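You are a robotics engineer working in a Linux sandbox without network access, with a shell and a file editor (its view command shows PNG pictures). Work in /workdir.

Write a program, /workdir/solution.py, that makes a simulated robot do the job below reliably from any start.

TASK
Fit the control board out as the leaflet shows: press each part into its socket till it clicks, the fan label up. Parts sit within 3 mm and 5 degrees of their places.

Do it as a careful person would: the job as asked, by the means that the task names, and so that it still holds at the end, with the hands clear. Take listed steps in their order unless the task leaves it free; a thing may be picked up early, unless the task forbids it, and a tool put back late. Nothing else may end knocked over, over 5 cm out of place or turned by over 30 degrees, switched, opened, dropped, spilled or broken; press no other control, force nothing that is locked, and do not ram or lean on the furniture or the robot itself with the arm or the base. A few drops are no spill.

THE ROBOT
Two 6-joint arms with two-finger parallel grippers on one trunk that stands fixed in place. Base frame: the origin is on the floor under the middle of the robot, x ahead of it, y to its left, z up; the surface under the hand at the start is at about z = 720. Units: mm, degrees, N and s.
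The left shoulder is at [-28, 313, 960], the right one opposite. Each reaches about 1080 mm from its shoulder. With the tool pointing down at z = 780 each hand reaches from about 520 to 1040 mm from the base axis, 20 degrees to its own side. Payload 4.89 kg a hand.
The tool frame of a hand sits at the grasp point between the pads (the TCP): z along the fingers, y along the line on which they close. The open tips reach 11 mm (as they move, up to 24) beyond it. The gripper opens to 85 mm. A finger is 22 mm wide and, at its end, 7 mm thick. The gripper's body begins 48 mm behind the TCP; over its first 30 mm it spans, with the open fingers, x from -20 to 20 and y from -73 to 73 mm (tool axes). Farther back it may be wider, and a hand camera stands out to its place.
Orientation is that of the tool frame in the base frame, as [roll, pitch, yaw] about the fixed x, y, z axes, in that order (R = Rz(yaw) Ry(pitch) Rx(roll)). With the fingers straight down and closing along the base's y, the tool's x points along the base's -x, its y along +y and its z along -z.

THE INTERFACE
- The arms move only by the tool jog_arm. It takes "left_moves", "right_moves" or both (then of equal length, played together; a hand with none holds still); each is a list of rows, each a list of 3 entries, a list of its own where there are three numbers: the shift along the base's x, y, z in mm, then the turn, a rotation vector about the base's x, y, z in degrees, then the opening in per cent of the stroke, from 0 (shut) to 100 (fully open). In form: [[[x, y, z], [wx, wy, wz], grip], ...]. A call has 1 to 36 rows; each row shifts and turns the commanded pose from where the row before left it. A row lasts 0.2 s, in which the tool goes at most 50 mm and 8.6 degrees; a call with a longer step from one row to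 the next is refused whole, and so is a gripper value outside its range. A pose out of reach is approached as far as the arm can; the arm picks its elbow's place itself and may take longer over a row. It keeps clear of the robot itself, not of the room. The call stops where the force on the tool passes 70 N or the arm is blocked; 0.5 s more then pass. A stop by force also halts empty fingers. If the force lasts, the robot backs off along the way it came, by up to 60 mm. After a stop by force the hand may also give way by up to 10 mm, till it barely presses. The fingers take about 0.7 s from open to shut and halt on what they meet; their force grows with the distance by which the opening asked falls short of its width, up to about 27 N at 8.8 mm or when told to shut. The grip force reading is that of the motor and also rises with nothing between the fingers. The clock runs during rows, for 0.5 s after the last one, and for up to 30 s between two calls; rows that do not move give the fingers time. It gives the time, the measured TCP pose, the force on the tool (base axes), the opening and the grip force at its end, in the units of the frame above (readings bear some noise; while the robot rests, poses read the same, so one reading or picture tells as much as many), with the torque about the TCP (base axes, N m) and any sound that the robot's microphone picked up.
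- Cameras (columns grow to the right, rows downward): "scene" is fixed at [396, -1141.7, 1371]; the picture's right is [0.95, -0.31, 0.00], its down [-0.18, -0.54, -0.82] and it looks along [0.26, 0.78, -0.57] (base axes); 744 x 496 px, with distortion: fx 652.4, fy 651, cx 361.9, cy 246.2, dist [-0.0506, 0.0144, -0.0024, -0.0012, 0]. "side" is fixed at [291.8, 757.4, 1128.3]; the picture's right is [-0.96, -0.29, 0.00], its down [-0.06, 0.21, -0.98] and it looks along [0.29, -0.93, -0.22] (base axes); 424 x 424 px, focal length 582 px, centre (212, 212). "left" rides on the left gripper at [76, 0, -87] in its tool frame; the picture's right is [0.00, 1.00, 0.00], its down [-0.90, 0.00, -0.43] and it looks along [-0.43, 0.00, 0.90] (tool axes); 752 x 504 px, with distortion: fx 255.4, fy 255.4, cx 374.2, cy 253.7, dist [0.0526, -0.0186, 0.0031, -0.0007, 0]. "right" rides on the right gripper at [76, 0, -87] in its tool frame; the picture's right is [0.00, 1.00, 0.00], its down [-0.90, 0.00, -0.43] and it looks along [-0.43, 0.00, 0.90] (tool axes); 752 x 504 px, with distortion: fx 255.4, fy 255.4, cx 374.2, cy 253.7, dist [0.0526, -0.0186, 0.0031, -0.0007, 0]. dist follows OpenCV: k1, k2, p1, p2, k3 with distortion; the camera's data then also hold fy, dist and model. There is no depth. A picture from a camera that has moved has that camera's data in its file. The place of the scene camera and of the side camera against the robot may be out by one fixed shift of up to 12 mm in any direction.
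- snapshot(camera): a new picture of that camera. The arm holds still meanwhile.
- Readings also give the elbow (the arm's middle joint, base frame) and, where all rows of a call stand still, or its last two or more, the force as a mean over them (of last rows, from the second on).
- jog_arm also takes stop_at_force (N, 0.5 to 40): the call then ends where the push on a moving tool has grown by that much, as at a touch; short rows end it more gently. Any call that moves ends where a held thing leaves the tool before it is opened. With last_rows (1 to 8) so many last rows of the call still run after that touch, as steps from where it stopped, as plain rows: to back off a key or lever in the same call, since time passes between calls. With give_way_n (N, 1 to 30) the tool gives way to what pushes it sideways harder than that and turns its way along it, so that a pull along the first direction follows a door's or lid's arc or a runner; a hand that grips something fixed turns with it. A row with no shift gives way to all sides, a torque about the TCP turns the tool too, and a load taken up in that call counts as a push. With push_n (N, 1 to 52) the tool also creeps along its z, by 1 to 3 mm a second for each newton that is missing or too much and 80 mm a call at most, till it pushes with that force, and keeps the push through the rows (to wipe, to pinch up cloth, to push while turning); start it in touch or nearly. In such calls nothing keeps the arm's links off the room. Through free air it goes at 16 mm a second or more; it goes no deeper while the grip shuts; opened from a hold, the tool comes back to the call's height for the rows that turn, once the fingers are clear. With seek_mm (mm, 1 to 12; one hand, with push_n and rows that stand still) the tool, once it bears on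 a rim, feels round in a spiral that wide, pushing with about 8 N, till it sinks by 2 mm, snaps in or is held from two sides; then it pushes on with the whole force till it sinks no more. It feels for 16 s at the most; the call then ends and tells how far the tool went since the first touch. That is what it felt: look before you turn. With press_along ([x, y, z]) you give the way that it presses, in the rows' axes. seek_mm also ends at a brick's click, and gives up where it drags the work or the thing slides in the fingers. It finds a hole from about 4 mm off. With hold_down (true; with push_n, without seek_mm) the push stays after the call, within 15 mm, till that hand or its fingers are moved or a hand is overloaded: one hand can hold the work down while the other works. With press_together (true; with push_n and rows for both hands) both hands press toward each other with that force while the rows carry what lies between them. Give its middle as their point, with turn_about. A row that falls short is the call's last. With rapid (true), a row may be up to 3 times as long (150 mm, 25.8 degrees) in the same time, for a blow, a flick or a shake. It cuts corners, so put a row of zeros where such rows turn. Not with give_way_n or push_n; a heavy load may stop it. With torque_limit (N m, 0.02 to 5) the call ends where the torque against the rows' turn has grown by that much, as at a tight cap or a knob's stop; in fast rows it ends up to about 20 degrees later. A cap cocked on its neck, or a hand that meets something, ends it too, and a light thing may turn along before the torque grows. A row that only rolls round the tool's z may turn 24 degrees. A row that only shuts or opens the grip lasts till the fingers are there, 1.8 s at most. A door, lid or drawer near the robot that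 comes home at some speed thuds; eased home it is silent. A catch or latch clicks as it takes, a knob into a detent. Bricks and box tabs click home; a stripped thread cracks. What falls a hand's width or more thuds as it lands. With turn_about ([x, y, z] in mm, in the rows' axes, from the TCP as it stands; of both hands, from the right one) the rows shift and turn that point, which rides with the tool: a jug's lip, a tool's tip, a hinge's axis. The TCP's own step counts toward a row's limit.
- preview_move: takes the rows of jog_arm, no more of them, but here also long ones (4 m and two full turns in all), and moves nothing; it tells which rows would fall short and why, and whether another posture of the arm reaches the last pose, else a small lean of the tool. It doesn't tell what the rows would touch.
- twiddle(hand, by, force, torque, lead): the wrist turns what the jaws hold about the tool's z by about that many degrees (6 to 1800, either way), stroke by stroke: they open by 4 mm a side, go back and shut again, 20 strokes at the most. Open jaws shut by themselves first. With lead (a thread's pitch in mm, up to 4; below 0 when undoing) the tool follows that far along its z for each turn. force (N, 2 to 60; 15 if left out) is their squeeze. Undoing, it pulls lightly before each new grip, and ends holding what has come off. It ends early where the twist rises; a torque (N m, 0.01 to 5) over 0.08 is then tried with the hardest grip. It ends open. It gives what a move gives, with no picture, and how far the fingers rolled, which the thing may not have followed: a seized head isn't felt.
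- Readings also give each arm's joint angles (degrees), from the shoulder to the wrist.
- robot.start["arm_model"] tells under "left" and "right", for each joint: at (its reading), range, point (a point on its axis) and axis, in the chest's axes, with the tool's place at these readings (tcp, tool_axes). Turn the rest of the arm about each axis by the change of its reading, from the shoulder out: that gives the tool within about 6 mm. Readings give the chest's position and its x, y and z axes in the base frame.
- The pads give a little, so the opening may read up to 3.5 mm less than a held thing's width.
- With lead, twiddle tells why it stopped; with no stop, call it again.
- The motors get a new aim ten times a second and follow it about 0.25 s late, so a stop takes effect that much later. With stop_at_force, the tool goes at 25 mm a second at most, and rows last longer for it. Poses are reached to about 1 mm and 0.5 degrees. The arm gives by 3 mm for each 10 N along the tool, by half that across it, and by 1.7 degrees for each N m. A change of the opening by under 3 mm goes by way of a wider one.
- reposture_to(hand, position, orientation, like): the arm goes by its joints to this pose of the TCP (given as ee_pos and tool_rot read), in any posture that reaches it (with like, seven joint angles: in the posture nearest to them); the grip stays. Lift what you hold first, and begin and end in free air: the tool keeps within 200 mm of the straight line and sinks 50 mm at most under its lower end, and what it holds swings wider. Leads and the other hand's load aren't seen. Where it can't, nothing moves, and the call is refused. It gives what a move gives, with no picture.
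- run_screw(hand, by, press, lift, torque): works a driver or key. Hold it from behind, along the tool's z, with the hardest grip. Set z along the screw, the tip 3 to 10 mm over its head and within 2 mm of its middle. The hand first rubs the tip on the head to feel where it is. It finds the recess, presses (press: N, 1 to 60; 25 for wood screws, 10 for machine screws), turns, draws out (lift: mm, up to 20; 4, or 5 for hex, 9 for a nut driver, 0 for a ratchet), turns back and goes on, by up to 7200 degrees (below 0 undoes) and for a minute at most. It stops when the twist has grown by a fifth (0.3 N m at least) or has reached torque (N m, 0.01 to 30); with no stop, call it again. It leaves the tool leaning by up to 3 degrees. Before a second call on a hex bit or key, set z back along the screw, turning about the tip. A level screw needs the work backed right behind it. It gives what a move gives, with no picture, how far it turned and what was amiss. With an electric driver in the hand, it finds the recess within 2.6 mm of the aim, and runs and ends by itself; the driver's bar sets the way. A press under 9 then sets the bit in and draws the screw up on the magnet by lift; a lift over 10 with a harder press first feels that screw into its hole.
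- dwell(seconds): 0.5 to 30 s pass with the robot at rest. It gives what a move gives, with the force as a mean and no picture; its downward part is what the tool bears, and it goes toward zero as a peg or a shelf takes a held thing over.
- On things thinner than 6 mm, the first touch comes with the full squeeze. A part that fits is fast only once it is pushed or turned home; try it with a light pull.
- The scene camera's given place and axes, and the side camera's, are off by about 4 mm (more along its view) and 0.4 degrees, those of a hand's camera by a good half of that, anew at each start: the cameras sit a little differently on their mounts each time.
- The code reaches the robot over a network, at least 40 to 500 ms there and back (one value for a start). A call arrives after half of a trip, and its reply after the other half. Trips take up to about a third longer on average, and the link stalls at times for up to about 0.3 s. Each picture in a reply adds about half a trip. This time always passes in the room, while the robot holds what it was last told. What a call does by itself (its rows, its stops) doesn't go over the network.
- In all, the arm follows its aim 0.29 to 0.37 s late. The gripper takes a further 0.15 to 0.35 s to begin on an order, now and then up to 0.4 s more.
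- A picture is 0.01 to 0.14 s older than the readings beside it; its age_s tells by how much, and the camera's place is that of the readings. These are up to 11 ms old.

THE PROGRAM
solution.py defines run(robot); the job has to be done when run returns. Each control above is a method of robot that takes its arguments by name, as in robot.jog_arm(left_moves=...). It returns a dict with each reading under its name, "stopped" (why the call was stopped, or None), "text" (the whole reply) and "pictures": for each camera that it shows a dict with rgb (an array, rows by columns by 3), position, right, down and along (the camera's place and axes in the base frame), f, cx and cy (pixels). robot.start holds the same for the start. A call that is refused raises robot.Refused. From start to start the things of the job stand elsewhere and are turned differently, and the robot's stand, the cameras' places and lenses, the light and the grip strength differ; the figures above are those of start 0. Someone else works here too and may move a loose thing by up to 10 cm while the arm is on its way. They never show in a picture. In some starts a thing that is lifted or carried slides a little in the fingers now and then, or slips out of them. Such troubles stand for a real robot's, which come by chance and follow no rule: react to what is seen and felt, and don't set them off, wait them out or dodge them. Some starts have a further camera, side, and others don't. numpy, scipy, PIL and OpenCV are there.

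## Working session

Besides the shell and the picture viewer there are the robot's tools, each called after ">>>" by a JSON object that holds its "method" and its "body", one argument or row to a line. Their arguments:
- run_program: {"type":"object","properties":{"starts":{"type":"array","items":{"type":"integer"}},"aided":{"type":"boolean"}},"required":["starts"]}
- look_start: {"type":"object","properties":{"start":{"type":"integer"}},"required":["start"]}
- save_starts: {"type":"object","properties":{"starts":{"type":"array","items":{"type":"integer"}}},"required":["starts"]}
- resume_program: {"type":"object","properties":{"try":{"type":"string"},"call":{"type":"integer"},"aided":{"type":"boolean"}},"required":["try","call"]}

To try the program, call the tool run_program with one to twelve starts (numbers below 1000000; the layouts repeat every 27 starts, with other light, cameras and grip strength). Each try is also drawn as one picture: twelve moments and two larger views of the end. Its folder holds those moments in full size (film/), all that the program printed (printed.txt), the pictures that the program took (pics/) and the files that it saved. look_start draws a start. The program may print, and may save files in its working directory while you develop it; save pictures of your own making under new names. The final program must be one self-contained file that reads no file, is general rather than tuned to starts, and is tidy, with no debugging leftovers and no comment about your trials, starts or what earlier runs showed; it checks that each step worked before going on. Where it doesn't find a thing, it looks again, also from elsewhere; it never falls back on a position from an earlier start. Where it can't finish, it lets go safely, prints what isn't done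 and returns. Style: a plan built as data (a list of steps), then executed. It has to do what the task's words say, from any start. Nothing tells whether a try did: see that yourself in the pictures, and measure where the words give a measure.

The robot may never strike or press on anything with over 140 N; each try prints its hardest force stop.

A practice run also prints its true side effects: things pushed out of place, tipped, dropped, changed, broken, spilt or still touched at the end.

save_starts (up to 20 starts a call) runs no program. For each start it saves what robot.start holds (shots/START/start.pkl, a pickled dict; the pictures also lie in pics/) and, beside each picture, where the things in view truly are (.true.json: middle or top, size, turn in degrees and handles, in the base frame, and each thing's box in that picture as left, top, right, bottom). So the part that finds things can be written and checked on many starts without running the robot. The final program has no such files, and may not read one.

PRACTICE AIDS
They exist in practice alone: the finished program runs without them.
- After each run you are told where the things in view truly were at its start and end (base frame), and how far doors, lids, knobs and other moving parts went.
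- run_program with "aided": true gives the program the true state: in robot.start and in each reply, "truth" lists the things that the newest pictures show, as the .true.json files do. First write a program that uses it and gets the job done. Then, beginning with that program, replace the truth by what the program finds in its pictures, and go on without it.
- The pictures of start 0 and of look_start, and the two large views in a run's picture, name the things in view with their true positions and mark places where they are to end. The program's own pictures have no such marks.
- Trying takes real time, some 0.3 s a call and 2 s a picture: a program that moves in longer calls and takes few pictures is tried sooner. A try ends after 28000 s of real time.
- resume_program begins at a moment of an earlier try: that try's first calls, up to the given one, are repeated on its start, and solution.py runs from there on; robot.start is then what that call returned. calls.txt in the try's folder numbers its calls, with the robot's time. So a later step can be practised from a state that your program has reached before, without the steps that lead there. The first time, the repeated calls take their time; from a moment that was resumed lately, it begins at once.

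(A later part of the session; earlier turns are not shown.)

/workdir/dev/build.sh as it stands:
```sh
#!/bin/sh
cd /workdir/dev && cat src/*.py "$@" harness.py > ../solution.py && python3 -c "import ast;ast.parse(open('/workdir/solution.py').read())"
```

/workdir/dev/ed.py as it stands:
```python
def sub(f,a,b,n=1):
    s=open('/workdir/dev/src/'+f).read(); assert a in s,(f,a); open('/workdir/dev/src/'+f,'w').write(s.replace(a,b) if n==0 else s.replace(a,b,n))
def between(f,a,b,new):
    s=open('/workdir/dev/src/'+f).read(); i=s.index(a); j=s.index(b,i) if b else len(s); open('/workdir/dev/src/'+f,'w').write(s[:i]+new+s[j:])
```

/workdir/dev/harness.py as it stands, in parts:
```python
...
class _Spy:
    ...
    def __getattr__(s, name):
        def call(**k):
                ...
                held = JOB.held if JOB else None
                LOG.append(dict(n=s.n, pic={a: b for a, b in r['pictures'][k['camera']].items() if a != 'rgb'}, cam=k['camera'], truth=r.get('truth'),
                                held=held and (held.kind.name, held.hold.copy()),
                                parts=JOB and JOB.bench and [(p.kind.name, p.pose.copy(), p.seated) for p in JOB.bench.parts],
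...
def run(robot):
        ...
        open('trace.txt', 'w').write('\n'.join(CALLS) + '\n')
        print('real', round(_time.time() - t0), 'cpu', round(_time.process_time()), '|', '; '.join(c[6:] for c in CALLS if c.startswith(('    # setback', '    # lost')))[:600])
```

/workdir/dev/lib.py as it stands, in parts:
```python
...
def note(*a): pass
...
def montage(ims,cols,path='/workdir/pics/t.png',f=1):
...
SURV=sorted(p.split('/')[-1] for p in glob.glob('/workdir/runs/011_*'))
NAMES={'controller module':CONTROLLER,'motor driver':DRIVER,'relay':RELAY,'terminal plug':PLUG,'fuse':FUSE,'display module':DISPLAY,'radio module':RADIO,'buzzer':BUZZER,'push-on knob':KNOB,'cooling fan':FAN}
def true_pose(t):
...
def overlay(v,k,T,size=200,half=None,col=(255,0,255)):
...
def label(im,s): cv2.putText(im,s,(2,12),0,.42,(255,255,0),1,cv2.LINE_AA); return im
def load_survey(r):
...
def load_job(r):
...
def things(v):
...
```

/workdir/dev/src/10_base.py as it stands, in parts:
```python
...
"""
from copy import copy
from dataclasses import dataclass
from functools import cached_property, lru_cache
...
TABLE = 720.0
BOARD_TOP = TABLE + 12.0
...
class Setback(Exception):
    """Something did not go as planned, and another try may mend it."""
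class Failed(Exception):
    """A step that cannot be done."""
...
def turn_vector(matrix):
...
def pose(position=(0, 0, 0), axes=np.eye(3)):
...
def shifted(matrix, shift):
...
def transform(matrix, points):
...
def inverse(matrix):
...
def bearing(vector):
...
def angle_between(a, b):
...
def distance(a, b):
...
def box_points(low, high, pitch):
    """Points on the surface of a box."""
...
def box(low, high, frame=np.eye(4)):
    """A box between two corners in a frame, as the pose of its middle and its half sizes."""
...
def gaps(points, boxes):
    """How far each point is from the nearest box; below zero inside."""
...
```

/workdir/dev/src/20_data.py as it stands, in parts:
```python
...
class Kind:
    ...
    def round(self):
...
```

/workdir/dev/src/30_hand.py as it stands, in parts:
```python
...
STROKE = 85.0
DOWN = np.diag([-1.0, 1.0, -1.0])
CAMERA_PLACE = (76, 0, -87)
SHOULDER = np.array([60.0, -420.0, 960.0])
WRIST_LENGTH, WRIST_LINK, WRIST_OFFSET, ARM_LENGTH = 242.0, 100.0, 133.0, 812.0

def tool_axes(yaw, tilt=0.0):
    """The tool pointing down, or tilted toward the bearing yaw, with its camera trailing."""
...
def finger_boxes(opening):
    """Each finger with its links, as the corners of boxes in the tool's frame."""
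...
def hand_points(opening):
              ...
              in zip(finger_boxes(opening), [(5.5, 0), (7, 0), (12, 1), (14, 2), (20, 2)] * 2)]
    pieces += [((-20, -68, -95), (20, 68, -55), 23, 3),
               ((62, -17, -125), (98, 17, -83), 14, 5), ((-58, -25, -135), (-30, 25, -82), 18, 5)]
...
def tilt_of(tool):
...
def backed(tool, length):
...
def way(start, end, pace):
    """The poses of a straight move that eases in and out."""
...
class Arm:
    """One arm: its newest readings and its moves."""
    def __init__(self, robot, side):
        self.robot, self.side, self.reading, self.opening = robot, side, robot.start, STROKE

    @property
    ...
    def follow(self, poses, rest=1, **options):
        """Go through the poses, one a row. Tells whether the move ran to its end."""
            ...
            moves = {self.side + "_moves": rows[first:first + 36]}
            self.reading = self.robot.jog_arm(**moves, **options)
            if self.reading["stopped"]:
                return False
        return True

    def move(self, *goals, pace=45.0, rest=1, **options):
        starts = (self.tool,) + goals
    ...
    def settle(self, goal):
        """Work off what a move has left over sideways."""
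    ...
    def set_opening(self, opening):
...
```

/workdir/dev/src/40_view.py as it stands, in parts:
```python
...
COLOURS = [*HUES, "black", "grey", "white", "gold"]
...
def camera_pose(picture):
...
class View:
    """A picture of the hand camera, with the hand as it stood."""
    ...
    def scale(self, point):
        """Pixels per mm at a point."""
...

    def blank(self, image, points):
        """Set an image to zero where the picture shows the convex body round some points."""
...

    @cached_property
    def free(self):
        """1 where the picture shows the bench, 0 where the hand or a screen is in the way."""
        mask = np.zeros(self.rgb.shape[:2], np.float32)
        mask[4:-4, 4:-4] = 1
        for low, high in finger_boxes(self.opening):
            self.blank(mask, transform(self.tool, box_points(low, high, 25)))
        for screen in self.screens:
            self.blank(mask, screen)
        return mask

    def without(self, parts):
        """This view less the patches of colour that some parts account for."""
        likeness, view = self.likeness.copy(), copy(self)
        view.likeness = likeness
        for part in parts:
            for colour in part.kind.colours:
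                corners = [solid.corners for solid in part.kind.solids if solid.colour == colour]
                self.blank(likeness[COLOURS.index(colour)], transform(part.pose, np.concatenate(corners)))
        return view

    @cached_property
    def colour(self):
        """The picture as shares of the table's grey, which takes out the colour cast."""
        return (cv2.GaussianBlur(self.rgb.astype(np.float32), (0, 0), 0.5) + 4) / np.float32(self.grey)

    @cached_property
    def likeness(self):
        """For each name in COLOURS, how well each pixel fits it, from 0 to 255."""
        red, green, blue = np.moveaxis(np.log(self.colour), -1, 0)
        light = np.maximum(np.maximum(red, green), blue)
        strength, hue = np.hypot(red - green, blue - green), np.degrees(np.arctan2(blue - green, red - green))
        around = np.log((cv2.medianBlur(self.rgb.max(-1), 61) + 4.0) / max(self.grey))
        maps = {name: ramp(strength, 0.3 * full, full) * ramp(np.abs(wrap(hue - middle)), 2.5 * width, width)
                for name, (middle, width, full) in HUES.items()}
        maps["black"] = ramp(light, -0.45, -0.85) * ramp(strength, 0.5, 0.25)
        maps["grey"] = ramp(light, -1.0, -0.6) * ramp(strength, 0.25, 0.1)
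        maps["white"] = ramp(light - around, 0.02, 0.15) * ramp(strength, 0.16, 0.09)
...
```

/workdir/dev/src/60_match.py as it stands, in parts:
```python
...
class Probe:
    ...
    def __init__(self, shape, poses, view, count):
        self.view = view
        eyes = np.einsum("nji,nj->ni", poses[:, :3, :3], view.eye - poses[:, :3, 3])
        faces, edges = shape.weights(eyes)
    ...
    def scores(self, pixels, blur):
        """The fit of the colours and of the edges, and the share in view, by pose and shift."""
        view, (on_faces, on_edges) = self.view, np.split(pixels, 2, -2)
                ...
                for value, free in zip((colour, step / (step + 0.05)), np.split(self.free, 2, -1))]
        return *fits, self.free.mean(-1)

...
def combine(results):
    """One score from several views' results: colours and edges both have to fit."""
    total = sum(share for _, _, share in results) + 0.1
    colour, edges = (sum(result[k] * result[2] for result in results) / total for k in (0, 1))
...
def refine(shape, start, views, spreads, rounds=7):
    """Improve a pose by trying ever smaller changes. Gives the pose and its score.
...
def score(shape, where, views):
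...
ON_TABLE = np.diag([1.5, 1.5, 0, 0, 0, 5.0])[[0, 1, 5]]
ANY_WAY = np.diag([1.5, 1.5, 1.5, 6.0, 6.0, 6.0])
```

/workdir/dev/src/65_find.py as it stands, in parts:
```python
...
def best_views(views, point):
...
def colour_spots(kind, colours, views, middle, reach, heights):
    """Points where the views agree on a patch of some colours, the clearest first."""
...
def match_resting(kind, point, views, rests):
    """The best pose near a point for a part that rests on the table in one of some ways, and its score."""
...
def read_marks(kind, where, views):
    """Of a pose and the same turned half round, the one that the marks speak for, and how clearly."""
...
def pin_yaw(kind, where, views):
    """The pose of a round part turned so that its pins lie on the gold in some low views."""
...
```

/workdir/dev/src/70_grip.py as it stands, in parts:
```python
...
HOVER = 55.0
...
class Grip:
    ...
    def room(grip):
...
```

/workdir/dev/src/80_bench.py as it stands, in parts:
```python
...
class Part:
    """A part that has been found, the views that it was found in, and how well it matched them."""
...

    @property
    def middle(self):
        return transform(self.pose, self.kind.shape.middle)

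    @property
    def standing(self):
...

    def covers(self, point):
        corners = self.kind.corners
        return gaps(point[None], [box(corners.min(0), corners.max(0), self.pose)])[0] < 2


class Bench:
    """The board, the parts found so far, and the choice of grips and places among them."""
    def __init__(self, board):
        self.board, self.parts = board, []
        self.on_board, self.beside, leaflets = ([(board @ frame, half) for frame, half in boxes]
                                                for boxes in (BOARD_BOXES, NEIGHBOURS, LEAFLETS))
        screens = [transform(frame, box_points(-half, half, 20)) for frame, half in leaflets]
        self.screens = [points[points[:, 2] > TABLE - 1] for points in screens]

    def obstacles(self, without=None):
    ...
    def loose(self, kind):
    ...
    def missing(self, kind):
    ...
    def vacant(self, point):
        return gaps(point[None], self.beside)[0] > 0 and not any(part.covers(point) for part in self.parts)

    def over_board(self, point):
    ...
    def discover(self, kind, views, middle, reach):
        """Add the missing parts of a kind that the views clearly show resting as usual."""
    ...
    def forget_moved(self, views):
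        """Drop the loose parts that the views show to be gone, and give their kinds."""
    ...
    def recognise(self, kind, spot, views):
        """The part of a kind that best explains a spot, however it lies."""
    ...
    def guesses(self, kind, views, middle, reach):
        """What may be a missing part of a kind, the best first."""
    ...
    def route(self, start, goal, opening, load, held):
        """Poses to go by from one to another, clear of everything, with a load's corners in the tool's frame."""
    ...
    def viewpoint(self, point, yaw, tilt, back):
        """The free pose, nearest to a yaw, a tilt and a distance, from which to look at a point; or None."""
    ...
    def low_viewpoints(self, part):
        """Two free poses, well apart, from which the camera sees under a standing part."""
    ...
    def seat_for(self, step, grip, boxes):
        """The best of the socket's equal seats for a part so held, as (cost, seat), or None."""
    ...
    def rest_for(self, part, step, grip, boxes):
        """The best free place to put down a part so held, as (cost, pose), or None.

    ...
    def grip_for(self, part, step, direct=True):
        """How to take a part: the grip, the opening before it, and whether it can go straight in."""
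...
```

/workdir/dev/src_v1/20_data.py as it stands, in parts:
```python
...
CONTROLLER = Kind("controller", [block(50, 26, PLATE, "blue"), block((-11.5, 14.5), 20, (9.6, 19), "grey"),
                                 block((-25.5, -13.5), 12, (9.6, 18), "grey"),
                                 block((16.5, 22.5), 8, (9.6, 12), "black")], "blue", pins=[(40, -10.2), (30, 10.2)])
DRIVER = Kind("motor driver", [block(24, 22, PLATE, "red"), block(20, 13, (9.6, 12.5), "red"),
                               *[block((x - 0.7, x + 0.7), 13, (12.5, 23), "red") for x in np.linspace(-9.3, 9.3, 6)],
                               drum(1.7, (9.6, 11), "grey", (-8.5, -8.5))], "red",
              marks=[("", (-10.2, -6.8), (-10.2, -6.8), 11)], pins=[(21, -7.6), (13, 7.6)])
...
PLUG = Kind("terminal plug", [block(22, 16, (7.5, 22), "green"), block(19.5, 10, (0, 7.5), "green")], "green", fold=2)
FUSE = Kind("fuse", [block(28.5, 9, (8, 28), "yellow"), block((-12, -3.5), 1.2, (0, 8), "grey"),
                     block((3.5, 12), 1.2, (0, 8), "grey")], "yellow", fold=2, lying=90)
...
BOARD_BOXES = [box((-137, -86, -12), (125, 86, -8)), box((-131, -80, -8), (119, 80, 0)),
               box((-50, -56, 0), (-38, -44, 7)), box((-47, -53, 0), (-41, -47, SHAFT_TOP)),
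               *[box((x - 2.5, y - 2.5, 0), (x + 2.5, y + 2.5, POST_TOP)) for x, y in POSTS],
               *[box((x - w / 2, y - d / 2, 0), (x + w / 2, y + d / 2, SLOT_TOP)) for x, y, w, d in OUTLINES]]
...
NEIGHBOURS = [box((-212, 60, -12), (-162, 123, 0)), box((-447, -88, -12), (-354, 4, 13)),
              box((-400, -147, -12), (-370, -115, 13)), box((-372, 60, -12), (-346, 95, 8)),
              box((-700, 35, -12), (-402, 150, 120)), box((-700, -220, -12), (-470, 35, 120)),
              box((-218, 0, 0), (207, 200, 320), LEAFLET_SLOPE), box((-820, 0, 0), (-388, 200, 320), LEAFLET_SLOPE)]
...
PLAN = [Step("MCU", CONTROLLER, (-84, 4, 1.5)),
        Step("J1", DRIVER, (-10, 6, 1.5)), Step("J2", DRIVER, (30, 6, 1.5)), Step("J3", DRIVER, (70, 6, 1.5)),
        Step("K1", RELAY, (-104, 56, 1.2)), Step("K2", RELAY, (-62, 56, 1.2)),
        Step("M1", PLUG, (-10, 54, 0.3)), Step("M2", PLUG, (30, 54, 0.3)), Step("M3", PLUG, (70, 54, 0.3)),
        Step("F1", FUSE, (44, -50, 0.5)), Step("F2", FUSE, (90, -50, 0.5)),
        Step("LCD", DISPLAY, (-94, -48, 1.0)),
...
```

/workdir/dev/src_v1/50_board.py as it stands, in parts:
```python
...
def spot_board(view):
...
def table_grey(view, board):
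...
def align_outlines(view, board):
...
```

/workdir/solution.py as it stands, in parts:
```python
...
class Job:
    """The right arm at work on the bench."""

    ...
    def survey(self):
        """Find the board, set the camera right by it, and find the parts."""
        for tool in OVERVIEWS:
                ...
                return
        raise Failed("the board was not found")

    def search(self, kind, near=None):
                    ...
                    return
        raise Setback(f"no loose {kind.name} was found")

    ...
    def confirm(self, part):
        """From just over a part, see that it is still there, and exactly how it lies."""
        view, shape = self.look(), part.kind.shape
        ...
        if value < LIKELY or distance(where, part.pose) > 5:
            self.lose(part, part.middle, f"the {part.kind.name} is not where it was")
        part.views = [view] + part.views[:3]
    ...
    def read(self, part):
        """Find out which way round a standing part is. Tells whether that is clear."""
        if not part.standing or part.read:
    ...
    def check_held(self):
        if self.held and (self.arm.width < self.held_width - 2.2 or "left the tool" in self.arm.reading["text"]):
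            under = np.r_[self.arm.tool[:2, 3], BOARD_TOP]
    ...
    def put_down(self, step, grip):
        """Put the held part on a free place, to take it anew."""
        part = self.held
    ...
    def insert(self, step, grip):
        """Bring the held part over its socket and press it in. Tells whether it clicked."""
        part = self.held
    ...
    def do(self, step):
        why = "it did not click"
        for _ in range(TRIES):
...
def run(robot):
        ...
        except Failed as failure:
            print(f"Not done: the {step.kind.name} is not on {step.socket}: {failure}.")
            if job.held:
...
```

```bash
cd /workdir/dev; cat > src/90_job.py <<'E'
# ------------------------------------------------------------------ doing the job

TRIES = 20
LIGHT_SQUEEZE = 3.5
PUSHES = (20, 26)
OVERVIEWS = [pose((600, -430, 1080), tool_axes(0, 12)), pose((520, -620, 1080), tool_axes(10, 15)),
             pose((650, -250, 1080), tool_axes(-10, 15))]
BOARD_VIEWS = [(0, 35, 113, 0), (-40, 0, 98, 80), (40, 0, 98, -80)]
BENCH_VIEWS = [(230, -170), (0, -170), (-230, -170), (-230, 50), (-300, 170), (0, 70), (230, 70)]
BENCH_REACH = 480
KINDS = sorted({step.kind for step in PLAN}, key=lambda kind: -kind.shape.radius)


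@dataclass
class Hold:
    """A part between the pads: its pose in the tool's frame as reckoned, and as the camera sees it."""
    part: Part
    grip: Grip
    width: float
    pose: np.ndarray
    seen: np.ndarray


class Job:
    """The right arm at work on the bench."""

    def __init__(self, robot):
        self.robot, self.arm = robot, Arm(robot, "right")
        self.tool_from_camera, self.mount, self.grey = None, np.zeros(6), np.full(3, 160)
        self.bench, self.held, self.last_known = None, None, None

    # -------------------------------------------------------------- moving and looking

    def look(self):
        picture = self.robot.snapshot(camera="right")["pictures"]["right"]
        if self.tool_from_camera is None:
            self.tool_from_camera = inverse(camera_pose(picture)) @ self.arm.tool
        return View(picture, camera_pose(picture) @ self.tool_from_camera, self.arm.width,
                    self.mount, self.grey, self.bench.screens if self.bench else [])

    def travel(self, goal):
        arm, hold = self.arm, self.held
        load = transform(hold.pose, hold.part.kind.corners) if hold else np.zeros((1, 3))
        by = self.bench.route(arm.tool, goal, min(max(arm.width, arm.opening), STROKE), load, hold and hold.part)
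        arrived = arm.move(*by, pace=32 if hold else 45, rest=2)
        self.check_held()
        if not arrived or distance(arm.tool, goal) > 8:
            raise Setback(f"the hand did not get where it should ({arm.reading['stopped']})")

    def look_from(self, tools):
        """Views from those of some poses that the hand gets to."""
        self.arm.opening, views = STROKE, []
        for tool in tools:
            if tool is not None:
                with suppress(Setback):
                    self.travel(tool)
                    views.append(self.look())
        return views

    def look_round(self, point):
        return self.look_from(self.bench.viewpoint(point, yaw, tilt, 90) for yaw, tilt in ((-90, 10), (0, -10), (90, 10)))

    def look_over_bench(self, yaw):
        points = transform(self.bench.board, [(x, y, TABLE - BOARD_TOP) for x, y in BENCH_VIEWS])
        return self.look_from(self.bench.viewpoint(point, yaw, 0, 180) for point in points)

    # -------------------------------------------------------------- finding things

    def park_left_arm(self):
        left = Arm(self.robot, "left")
        goal = pose((450, 250, 1080), left.tool[:3, :3])
        left.follow([shifted(left.tool, share * (goal - left.tool)[:3, 3]) for share in np.linspace(0, 1, 15)[1:]])

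    def survey(self):
        """Find the board, set the camera right by it, and find the parts."""
        for tool in OVERVIEWS:
            self.bench = None
            self.arm.move(tool, rest=4)
            view = self.look()
            if (board := spot_board(view)) is None:
                continue
            self.bench, self.grey = Bench(board), table_grey(view, board)
            views = self.look_from(board @ pose((x, y, z), tool_axes(90 + yaw)) for x, y, z, yaw in BOARD_VIEWS)
            views += self.look_over_bench(0)
            board, self.mount, shares = fit_board(views, align_outlines(views[0], board), self.mount)
            note("board", board[:2, 3], bearing(board[:, 0]), self.mount, np.array(shares))
            if sum(share > 0.3 for share in shares) >= 3:
                self.bench = Bench(board)
                for kind in KINDS:
                    self.bench.discover(kind, views, board[:3, 3], BENCH_REACH)
                note("survey", [(k.name, self.bench.missing(k)) for k in KINDS if self.bench.missing(k)], min(p.score for p in self.bench.parts))
                return
        raise Failed("the board was not found")

    def sweeps(self, near):
        """Ever wider looks: the views of each, and the middle and the reach of what they cover."""
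        if near is not None:
            yield self.look_round(near), near, 160
        for yaw in (0, -80, 80):
            yield self.look_over_bench(yaw), self.bench.board[:3, 3], BENCH_REACH

    def search(self, kind, near):
        """Look for a missing part until it is found, and note what else has moved."""
        bench = self.bench
        for views, middle, reach in filter(lambda sweep: sweep[0], self.sweeps(near)):
            for other in bench.forget_moved(views) | {other for other in KINDS if bench.missing(other)}:
                note("rediscover", other.name)
                if other is not kind:
                    bench.discover(other, views, middle, reach)
            for part in bench.guesses(kind, views, middle, reach)[:2]:
                note("guess", part.middle, part.score)
                if middle is not near or np.linalg.norm((part.middle - near)[:2]) > 30:
                    closer = [view.without(bench.parts) for view in self.look_round(part.middle)]
                    part = bench.recognise(kind, part.middle, closer + part.views)
                note("found", kind.name, part.middle, "tilt", angle_between(part.pose[:3, 2], Z), part.score)
                if part.score > LIKELY and bench.vacant(part.middle):
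                    bench.parts.append(part)
                    return

    def forget(self, part, near):
        """Give up what was known of a part, but for where to look for it."""
        self.bench.parts.remove(part)
        self.held, self.last_known = None, near

    def lose(self, part, near, why):
        self.forget(part, near)
        raise Setback(why)

    def confirm(self, part):
        """From just over a part, see that it is still there, and exactly how it lies."""
        view, shape = self.look(), part.kind.shape
        where, value = refine(shape, part.pose, [view], ON_TABLE)
        note("confirm", round(value, 2), round(part.score, 2), round(distance(where, part.pose), 1))
        if value < 0.72 * part.score or distance(where, part.pose) > 5:
            self.lose(part, part.middle, f"the {part.kind.name} is not where it was")
        part.views = [view] + part.views[:3]
        if not part.standing:
            where, value = refine(shape, where, part.views, ON_TABLE / 2)
            leaning, better = refine(shape, where, part.views, ANY_WAY)
            note("lean", round(better, 3), round(value, 3), np.linalg.norm(turn_vector(leaning @ inverse(where))))
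            if better > value + 0.03:
                where = leaning
        part.pose = where

    def read(self, part):
        """Find out which way round a standing part is. Tells whether that is clear."""
        if not part.standing or part.read:
            return True
        if part.kind.round and part.kind.pins:
            if views := self.look_from(self.bench.low_viewpoints(part)):
                part.pose, part.read = pin_yaw(part.kind, part.pose, views), True
            return part.read
        part.pose, lead = read_marks(part.kind, part.pose, part.views)
        if lead < 0.25:
            note("marks", lead)
            part.views = self.look_round(part.middle) + part.views
            part.pose, lead = read_marks(part.kind, part.pose, part.views)
        note("marks", lead)
        part.read = lead > 0.1
        return part.read

    # -------------------------------------------------------------- handling a part

    def take(self, part, step):
        """Pick a part up. Tells whether it can go straight into its socket."""
        arm, name = self.arm, part.kind.name
        grip, arm.opening, _ = self.bench.grip_for(part, step)
        self.travel(backed(part.pose @ grip.tool, HOVER))
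        self.confirm(part)
        grip, opening, direct = self.bench.grip_for(part, step, self.read(part))
        goal, arm.opening = part.pose @ grip.tool, opening
        note("take", part.kind.name, part.middle, "w", grip.width, opening, "tilt", tilt_of(goal), direct, grip.flat)
        self.travel(backed(goal, HOVER))
        if not (arm.move(backed(goal, 4), stop_at_force=6) and arm.move(goal, stop_at_force=6)):
            self.withdraw()
            self.lose(part, part.middle, f"something is in the way at the {name}")
        arm.set_opening(0)
        note("closed", arm.width)
        if not (-4.5 < arm.width - grip.width < 2 if grip.flat else arm.width > 5):
            arm.set_opening(opening)
            self.withdraw()
            self.lose(part, part.middle, f"the fingers did not close well on the {name}")
        in_hand = pose((inverse(arm.tool) @ goal)[:3, 3] * (1, 0, 1)) @ inverse(grip.tool)
        self.held = Hold(part, grip, arm.width, in_hand, in_hand)
        arm.set_opening(arm.width - LIGHT_SQUEEZE)
        self.held.seen = self.sight_held()[0]
        arm.move(shifted(arm.tool, 12 * Z), pace=6, rest=0)
        self.check_held()
        return direct

    def check_held(self):
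        hold = self.held
        if hold and (self.arm.width < hold.width - 2.2 or "left the tool" in self.arm.reading["text"]):
            under = np.r_[self.arm.tool[:2, 3], BOARD_TOP]
            self.withdraw()
            self.lose(hold.part, under, f"the {hold.part.kind.name} slipped out of the fingers")

    def sight_held(self):
        """Where the camera sees the held part in the tool's frame, and how much better that fits than before."""
        view, shape = self.look(), self.held.part.kind.shape
        x, y, z = view.tool[:3, :3].T
        before = view.tool @ self.held.seen
        where, value = refine(shape, before, [view], np.array([[*2 * x, 0, 0, 0], [*2 * z, 0, 0, 0], [0, 0, 0, *6 * y]]))
        note("hold", round(score(shape, before, [view]), 3), round(value, 3), view.tool[:3, :3].T @ (transform(where, shape.middle) - transform(before, shape.middle)), turn_vector(where @ inverse(before)) @ y)
        return inverse(view.tool) @ where, value - score(shape, before, [view])

    def allow_for_slide(self):
        hold, (seen, gain) = self.held, self.sight_held()
        if gain > 0.15:
            hold.pose, hold.seen = seen @ inverse(hold.seen) @ hold.pose, seen

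    def withdraw(self):
        self.arm.move(backed(self.arm.tool, HOVER), pace=15, rest=2)

    def release(self, play):
        """Open the fingers and draw back. Gives the part that was held."""
        hold, self.held = self.held, None
        hold.part.pose = self.arm.tool @ hold.pose
        self.arm.set_opening(hold.width + 2 + play)
        self.withdraw()
        return hold.part

    def set_down(self, depth):
        """Lower the held part until it rests on something, and let go of it."""
        self.arm.move(shifted(self.arm.tool, -depth * Z), stop_at_force=3, pace=3)
        self.check_held()
        part = self.release(13)
        self.forget(part, part.middle)

    def put_aside(self, step):
        """Put the held part on a free place, to take it anew."""
        hold = self.held
        found = self.bench.rest_for(hold.part, step, hold.grip, self.bench.obstacles(hold.part))
        goal = (found[1] if found else hold.part.pose) @ hold.grip.tool
        note("put down", goal[:3, 3], tilt_of(goal), "part tilt", angle_between((goal @ hold.pose)[:3, 2], Z))
        self.travel(shifted(goal, 15 * Z))
        self.set_down(self.arm.tool[2, 3] - goal[2, 3] + 0.5)

    def insert(self, step):
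        """Bring the held part over its socket and press it in. Tells whether it clicked."""
        arm, hold = self.arm, self.held
        seat = self.bench.seat_for(step, hold.grip, self.bench.obstacles(hold.part))[1]
        above = shifted(seat, (step.entry + 2.5 - step.place[2]) * Z)
        self.travel(shifted(above, 12 * Z) @ inverse(hold.pose))
        for push in PUSHES:
            self.allow_for_slide()
            goal, clicks = above @ inverse(hold.pose), arm.clicks
            if (arm.move(shifted(goal, 6 * Z), stop_at_force=4, rest=0)
                    and arm.move(goal, stop_at_force=4, pace=3, rest=0)):
                arm.settle(goal)
            self.check_held()
            arm.set_opening(0)
            arm.follow([], rest=3, push_n=push, seek_mm=3, press_along=[0, 0, -1])
            note("pressed", (inverse(seat) @ arm.tool @ hold.pose)[:3, 3], arm.clicks > clicks)
            if arm.clicks > clicks:
                self.release(RELEASE)
                hold.part.pose, hold.part.seated = seat, True
                note("seated", *[round(x, 2) for v in [self.look()] for w, s in [refine(step.kind.shape, seat, [v], ON_TABLE / 2)] for x in (s, distance(w, seat))])
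                return True
            self.check_held()
            arm.set_opening(hold.width - LIGHT_SQUEEZE)
            arm.move(shifted(goal, 12 * Z), pace=5, rest=2)
            self.check_held()
        return False

    # -------------------------------------------------------------- the steps

    def choose(self, kind):
        """The loose part of a kind to take next: one that lies on the board, else the one with most room."""
        bench, near, self.last_known = self.bench, self.last_known, None
        if near is not None or not bench.loose(kind):
            self.search(kind, near)
        if not bench.loose(kind):
            raise Failed(f"no loose {kind.name} was found")
        return max(bench.loose(kind), key=lambda part: (bench.over_board(part.middle),
                                                        gaps(part.middle[None], bench.obstacles(part))[0]))

    def do(self, step):
        why = "it did not click"
        for _ in range(TRIES):
            try:
                if self.take(self.choose(step.kind), step) and self.insert(step):
                    return
                self.put_aside(step)
            except Setback as setback:
                why = str(setback)
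                note("setback", why)
                with suppress(Setback):
                    if self.held:
                        self.set_down(self.arm.tool[2, 3] - TABLE)
        raise Failed(why)


def run(robot):
    job = Job(robot)
    job.park_left_arm()
    job.survey()
    for step in PLAN:
        note("==", step.socket)
        try:
            job.do(step)
        except Failed as failure:
            print(f"Not done: the {step.kind.name} is not on {step.socket}: {failure}.")
    job.travel(OVERVIEWS[0])
E
python3 - <<'E'
from ed import *
sub('10_base.py','from copy import copy\n','from contextlib import suppress\nfrom copy import copy\n')
sub('30_hand.py','''        self.robot, self.side, self.reading, self.opening = robot, side, robot.start, STROKE
''','''        self.robot, self.side, self.reading = robot, side, robot.start
        self.opening, self.clicks = STROKE, 0
''')
sub('30_hand.py','''            self.reading = self.robot.jog_arm(**moves, **options)
''','''            try:
                self.reading = self.robot.jog_arm(**moves, **options)
            except self.robot.Refused as refusal:
                raise Setback(f"a move was refused ({refusal})") from refusal
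            self.clicks += "snap" in self.reading["text"].partition("heard:")[2]
''')
s=open('harness.py').read()
s=s.replace("held and (held.kind.name, held.hold.copy())","held and (held.part.kind.name, held.pose.copy())")
s=s.replace("'; '.join(c[6:] for c in CALLS if c.startswith(('    # setback', '    # lost')))[:600]","'; '.join(c[14:].replace('the ','').replace(' out of fingers','') for c in CALLS if c.startswith('    # setback'))[:500]")
open('harness.py','w').write(s)
E
cat > f6.py <<'E'
from lib import *
# survey check on recorded views
for r in ['017_start3','017_start12','017_start1','017_start14']+SURV:
    b,V=load_job(r) if r.startswith('017') else load_survey(r)
    V=V[1:10]; B=Bench(b); t0=time.time()
    for k in KINDS: B.discover(k,V,b[:3,3],BENCH_REACH)
    th=truth(int(r.split('start')[1])) 
    if r.startswith('017'):
        th=list({(t['name'],tuple(t['centre'])):t for v in V for t in things(v)}.values())
    out=[]
    for p in B.parts:
        c=[t for t in th if NAMES.get(t['name']) is p.kind]; t=min(c,key=lambda t:np.linalg.norm(np.array(t['centre'])[:2]-p.middle[:2]))
        d=np.linalg.norm(np.array(t['centre'])[:2]-p.middle[:2]); f=360/max(p.kind.fold,2 if p.kind.marks else 1); dy=(bearing(p.pose[:,0])-t['yaw']+f/2)%f-f/2
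        if d>2 or (abs(dy)>4 and not p.kind.round) or p.score<.58: out.append(f'{p.kind.name} d{d:.1f} y{dy:.0f} s{p.score:.2f}')
    print(r,len(B.parts),[k.name for k in KINDS if B.missing(k)],out,f'{time.time()-t0:.0f}s',flush=True)
E
timeout 570 python3 f6.py
```

```text
017_start3 16 [] ['fuse d1.7 y4 s0.63'] 10s
017_start12 15 ['fuse'] [] 10s
017_start1 15 ['motor driver'] [] 9s
017_start14 15 ['motor driver'] ['motor driver d1.5 y-2 s0.58'] 10s
011_start27 16 [] [] 9s
011_start28 15 ['motor driver'] ['fuse d2.1 y-1 s0.69'] 9s
011_start30 16 [] [] 9s
011_start33 16 [] ['fuse d7.9 y-2 s0.61'] 9s
011_start35 15 ['terminal plug'] [] 9s
011_start39 16 [] ['fuse d2.7 y-2 s0.67'] 9s
011_start41 15 ['terminal plug'] [] 9s
011_start43 16 [] ['controller d1.2 y1 s0.55'] 11s
```

```bash
cd /workdir/dev; cat > f7.py <<'E'
from lib import *
ims=[]
for r,k in [('017_start12',FUSE),('017_start14',DRIVER),('011_start28',DRIVER),('011_start33',FUSE),('011_start35',PLUG),('011_start41',PLUG),('011_start43',CONTROLLER)]:
    b,V=load_job(r) if r.startswith('017') else load_survey(r)
    V=V[1:10]; B=Bench(b)
    th=truth(int(r.split('start')[1])) 
    if r.startswith('017'): th=list({(t['name'],tuple(t['centre'])):t for v in V for t in things(v)}.values())
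    spots=colour_spots(k,k.colours[:1],V,b[:3,3],BENCH_REACH,[6 if k.lying else 14]); spots=np.array([s for s in spots if B.vacant(s) and not B.over_board(s)])
    worst=None
    for t in th:
        if NAMES.get(t['name']) is k:
            c=np.array(t['centre'],float); d=np.linalg.norm(spots[:,:2]-c[:2],axis=1); i=d.argmin(); vs=best_views(V,spots[i]); T,s=match_resting(k,spots[i],vs,[k.usual])
            print(r,k.name,transform(inverse(b),c)[:2],t['tilt'],'spot rank',i,'of',len(spots),'d %.1f'%d[i],'score %.2f'%s,'err %.1f'%np.linalg.norm(transform(T,k.shape.middle)[:2]-c[:2]),[round(v.scale(c),1) for v in vs])
            if worst is None or s<worst[0]: worst=(s,T,vs)
    ims+=[label(overlay(v,k,worst[1],180),f'{r[4:]} {score(k.shape,worst[1],[v]):.2f}') for v in (worst[2]*3)[:3]]
montage(ims,6)
E
python3 f7.py
```

```text
017_start12 fuse [ 81.67 -94.21] 93 spot rank 0 of 2 d 3.9 score 0.65 err 2.0 [np.float64(1.2), np.float64(1.5), np.float64(0.8)]
017_start12 fuse [-260.94  178.28] 90 spot rank 1 of 2 d 4.7 score 0.46 err 2.1 [np.float64(0.8), np.float64(0.8), np.float64(0.6)]
017_start14 motor driver [ -79.03 -125.44] 0 spot rank 0 of 3 d 1.0 score 0.58 err 1.5 [np.float64(1.2), np.float64(0.9), np.float64(0.9)]
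017_start14 motor driver [-307.05    8.52] 0 spot rank 2 of 3 d 2.5 score 0.61 err 0.5 [np.float64(1.1), np.float64(0.7), np.float64(1.1)]
017_start14 motor driver [-331.03 -127.49] 0 spot rank 1 of 3 d 2.8 score 0.54 err 0.6 [np.float64(0.9), np.float64(0.9)]
011_start28 motor driver [-256.49  228.7 ] 0 spot rank 2 of 3 d 3.8 score 0.53 err 4.2 [np.float64(0.8), np.float64(0.6)]
011_start28 motor driver [-285.51   44.7 ] 0 spot rank 0 of 3 d 2.2 score 0.62 err 0.8 [np.float64(1.0), np.float64(0.7), np.float64(1.0)]
011_start28 motor driver [-257.53 -213.3 ] 0 spot rank 1 of 3 d 0.8 score 0.67 err 0.5 [np.float64(1.1), np.float64(1.1)]
011_start33 fuse [-155.16   10.03] 90 spot rank 0 of 2 d 4.8 score 0.73 err 0.4 [np.float64(1.0), np.float64(1.2), np.float64(1.1)]
011_start33 fuse [-282.17  162.03] 90 spot rank 1 of 2 d 3.7 score 0.61 err 7.9 [np.float64(0.8), np.float64(0.8), np.float64(0.6)]
011_start35 terminal plug [327.75  40.38] 0 spot rank 2 of 3 d 0.7 score 0.48 err 0.9 [np.float64(0.8), np.float64(1.0), np.float64(0.8)]
011_start35 terminal plug [  87.61 -157.44] 0 spot rank 1 of 3 d 0.3 score 0.68 err 0.4 [np.float64(1.0), np.float64(1.0), np.float64(1.2)]
011_start35 terminal plug [270.82 125.43] 0 spot rank 0 of 3 d 2.6 score 0.73 err 1.6 [np.float64(0.9), np.float64(0.7), np.float64(1.0)]
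011_start41 terminal plug [  24.64 -237.89] 0 spot rank 1 of 3 d 0.6 score 0.75 err 1.2 [np.float64(1.2), np.float64(1.1), np.float64(1.5)]
011_start41 terminal plug [  75.6  -127.87] 0 spot rank 0 of 3 d 2.0 score 0.70 err 1.2 [np.float64(0.9), np.float64(1.2), np.float64(0.9)]
011_start41 terminal plug [307.53  49.23] 0 spot rank 2 of 3 d 0.9 score 0.51 err 0.8 [np.float64(0.7), np.float64(1.0), np.float64(0.8)]
011_start43 controller [-296.69  204.09] 0 spot rank 3 of 16 d 15.7 score 0.55 err 1.2 [np.float64(0.8), np.float64(0.8), np.float64(0.6)]
```

View /workdir/pics/t.png

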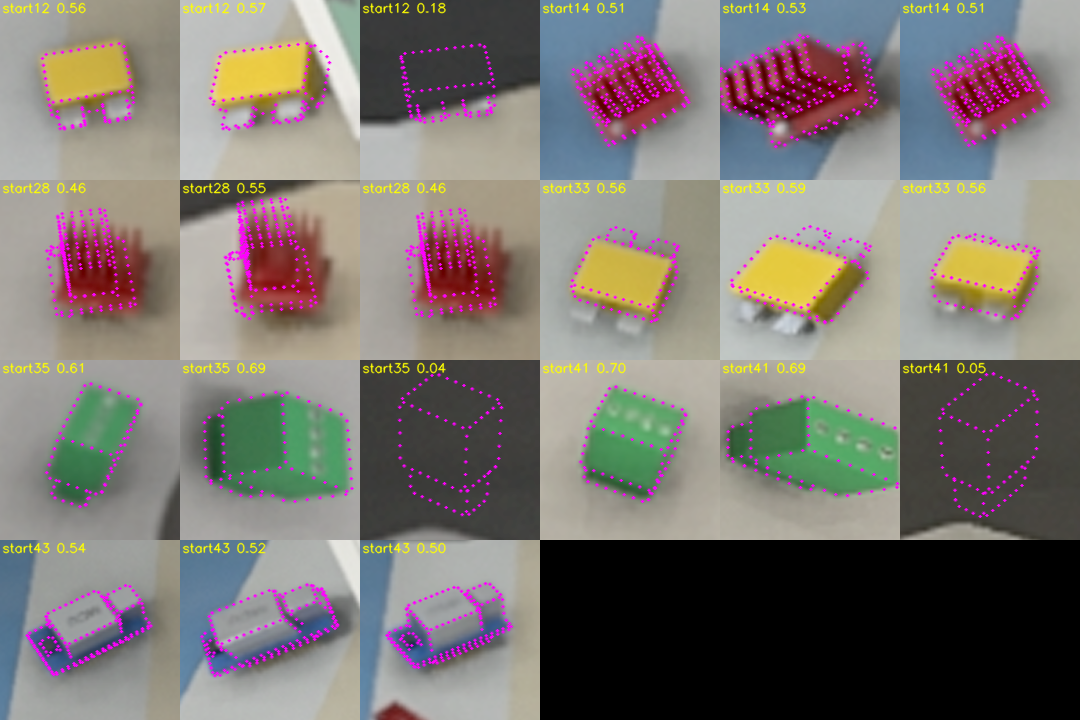

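```bash
cd /workdir/dev; cat > f8.py <<'E'
from lib import *
b,V=load_job('017_start14')
ims=[]
sel=[V[4],V[7],V[10],[v for v in V[10:] if not v.held and v.opening>50 and v.opening<70][0]]
for v in sel:
    im=v.rgb.copy(); cs=cv2.findContours(v.free.astype(np.uint8),cv2.RETR_LIST,cv2.CHAIN_APPROX_NONE)[0]; cv2.drawContours(im,cs,-1,(255,0,255),1); ims.append(label(im,f'{v.opening}'))
montage(ims,2,f=.8)
E
python3 f8.py
```

```text
(no output)
```

View /workdir/pics/t.png

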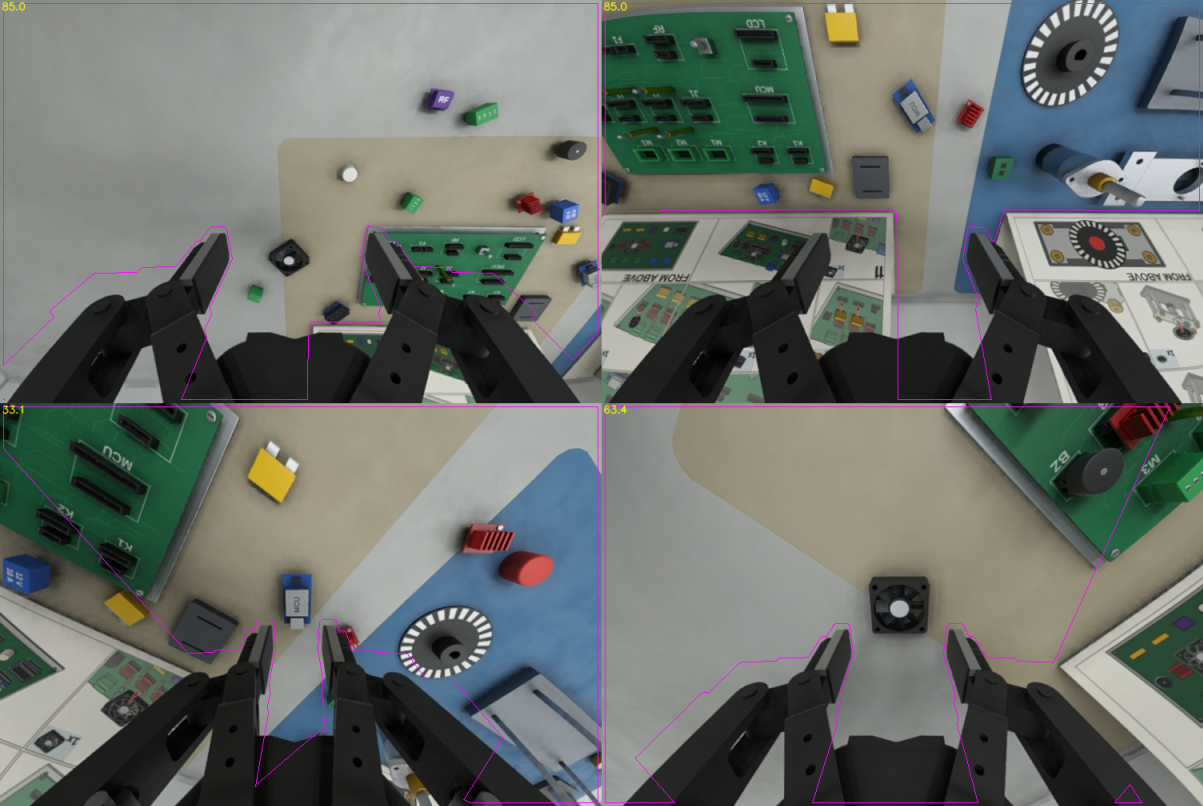

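```bash
cd /workdir/dev; python3 - <<'E'
from ed import *
between('40_view.py','    def blank(','    @cached_property\n    def colour','''    @cached_property
    def rays(self):
        """The directions, in the camera's axes, of the picture's pixels taken two by two."""
        rows, columns = np.mgrid[:self.rgb.shape[0]:2, :self.rgb.shape[1]:2] + 0.5
        distorted = (np.dstack([columns, rows]) - self.centre) / self.focal
        flat = cv2.undistortPoints(distorted.reshape(-1, 1, 2), np.eye(3), self.distortion)
        return np.float32([*flat[:, 0].T.reshape(2, *rows.shape), np.ones_like(rows)])

    def clear_of(self, boxes):
        """1 where none of some boxes stands between the camera and the table, else 0."""
        table = (self.eye[2] - TABLE) / np.maximum(-np.tensordot(self.camera[2, :3], self.rays, 1), 1e-3)
        clear = np.ones(table.shape, np.uint8)
        for frame, half in boxes:
            local = inverse(frame) @ self.camera
            speed = np.tensordot(local[:3, :3], self.rays, 1) + 1e-9
            times = [(wall - local[:3, 3])[:, None, None] / speed for wall in (-half, half)]
            enter, leave = np.minimum(*times).max(0), np.maximum(*times).min(0)
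            clear[np.maximum(enter, 0) < np.minimum(leave, table)] = 0
        clear = cv2.resize(clear, self.rgb.shape[1::-1], interpolation=cv2.INTER_NEAREST)
        return cv2.erode(clear, np.ones((3, 3), np.uint8))

    @cached_property
    def free(self):
        """1 where the picture shows the bench, 0 where the hand or a screen is in the way."""
        hand = [box(*corners, self.tool) for corners in finger_boxes(self.opening) + [PALM]]
        return np.pad(self.clear_of(hand + self.screens)[4:-4, 4:-4], 4).astype(np.float32)

    def without(self, parts):
        """This view less the patches of colour that some parts account for."""
        likeness, view = self.likeness.copy(), copy(self)
        view.likeness = likeness
        for colour in {colour for part in parts for colour in part.kind.colours}:
            bodies = [part.body for part in parts if colour in part.kind.colours]
            likeness[COLOURS.index(colour)] *= self.clear_of(bodies)
        return view

''')
sub('30_hand.py','CAMERA_PLACE = (76, 0, -87)\n','CAMERA_PLACE = (76, 0, -87)\nPALM = (-20, -68, -95), (20, 68, -53)\n')
sub('30_hand.py','((-20, -68, -95), (20, 68, -55), 23, 3)','(*PALM, 23, 3)')
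sub('80_bench.py','''        self.on_board, self.beside, leaflets = ([(board @ frame, half) for frame, half in boxes]
                                                for boxes in (BOARD_BOXES, NEIGHBOURS, LEAFLETS))
        screens = [transform(frame, box_points(-half, half, 20)) for frame, half in leaflets]
        self.screens = [points[points[:, 2] > TABLE - 1] for points in screens]
''','''        self.on_board, self.beside, self.screens = ([(board @ frame, half) for frame, half in boxes]
                                                    for boxes in (BOARD_BOXES, NEIGHBOURS, LEAFLETS))
''')
sub('80_bench.py','''    def covers(self, point):
        corners = self.kind.corners
        return gaps(point[None], [box(corners.min(0), corners.max(0), self.pose)])[0] < 2
''','''    @property
    def body(self):
        corners = np.concatenate([solid.corners for solid in self.kind.solids])
        return box(corners.min(0), corners.max(0), self.pose)
''')
sub('80_bench.py','return gaps(point[None], self.beside)[0] > 0 and not any(part.covers(point) for part in self.parts)','return gaps(point[None], self.beside + [part.body for part in self.parts])[0] > 3')
sub('60_match.py','''        self.view = view
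''','''        self.view, self.weight = view, view.scale(poses[0, :3, 3])
''')
sub('60_match.py','return *fits, self.free.mean(-1)','return *fits, self.weight * self.free.mean(-1)')
sub('60_match.py','"""The fit of the colours and of the edges, and the share in view, by pose and shift."""','"""The fit of the colours and of the edges, by pose and shift, and how much they count."""')
sub('60_match.py','for _, _, share in results) + 0.1','for _, _, share in results) + 0.08')
E
python3 f8.py
cat > f9.py <<'E'
from lib import *
# true and false scores in the survey
T_={};F_={}
for r in ['017_start3','017_start12','017_start1','017_start14']+SURV:
    b,V=load_job(r) if r.startswith('017') else load_survey(r)
    V=V[1:10]; B=Bench(b)
    th=truth(int(r.split('start')[1])) 
    if r.startswith('017'): th=list({(t['name'],tuple(t['centre'])):t for v in V for t in things(v)}.values())
    for k in KINDS:
        spots=[s for s in colour_spots(k,k.colours[:1],V,b[:3,3],BENCH_REACH,[6 if k.lying else 14]) if B.vacant(s) and not B.over_board(s)]
        for s in spots[:B.missing(k)+6]:
            vs=best_views(V,s); T,val=match_resting(k,s,vs,[k.usual]); m=transform(T,k.shape.middle)
            t=min(th,key=lambda t:np.linalg.norm(np.array(t['centre'])[:2]-m[:2])); d=np.linalg.norm(np.array(t['centre'])[:2]-m[:2])
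            if NAMES.get(t['name']) is k and d<9: T_.setdefault(k.name,{}).setdefault((r,tuple(t['centre'])),[]).append(val)
            else: F_.setdefault(k.name,[]).append((round(float(val),2),t['name'][:6] if d<20 else '-'))
        for t in th:
            if NAMES.get(t['name']) is k: B.parts.append(Part(*true_pose(t),1,[]))
for k in KINDS: print(k.name,len(T_[k.name]),np.sort([max(v) for v in T_[k.name].values()])[:4],sorted(F_.get(k.name,[]))[::-1][:4])
E
python3 f9.py
```

```text
fan 12 [0.77 0.77 0.78 0.78] [(0.42, 'displa'), (0.38, 'displa'), (0.37, 'contro'), (0.35, 'displa')]
controller 12 [0.55 0.64 0.65 0.67] [(0.48, 'displa'), (0.45, 'displa'), (0.39, 'displa'), (0.39, 'displa')]
display 12 [0.63 0.68 0.68 0.68] [(0.49, 'contro'), (0.45, 'contro'), (0.37, 'buzzer'), (0.35, 'contro')]
fuse 24 [0.59 0.62 0.62 0.63] []
relay 24 [0.62 0.62 0.63 0.66] [(0.29, 'motor '), (0.28, 'motor '), (0.26, '-'), (0.26, '-')]
motor driver 36 [0.49 0.49 0.54 0.58] []
terminal plug 36 [0.64 0.67 0.67 0.68] []
radio 12 [0.68 0.68 0.68 0.69] []
buzzer 12 [0.65 0.72 0.72 0.73] [(0.34, '-'), (0.32, '-'), (0.3, '-'), (0.29, 'termin')]
knob 12 [0.7  0.71 0.73 0.73] [(0.34, '-'), (0.34, '-'), (0.33, '-'), (0.32, 'contro')]
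```

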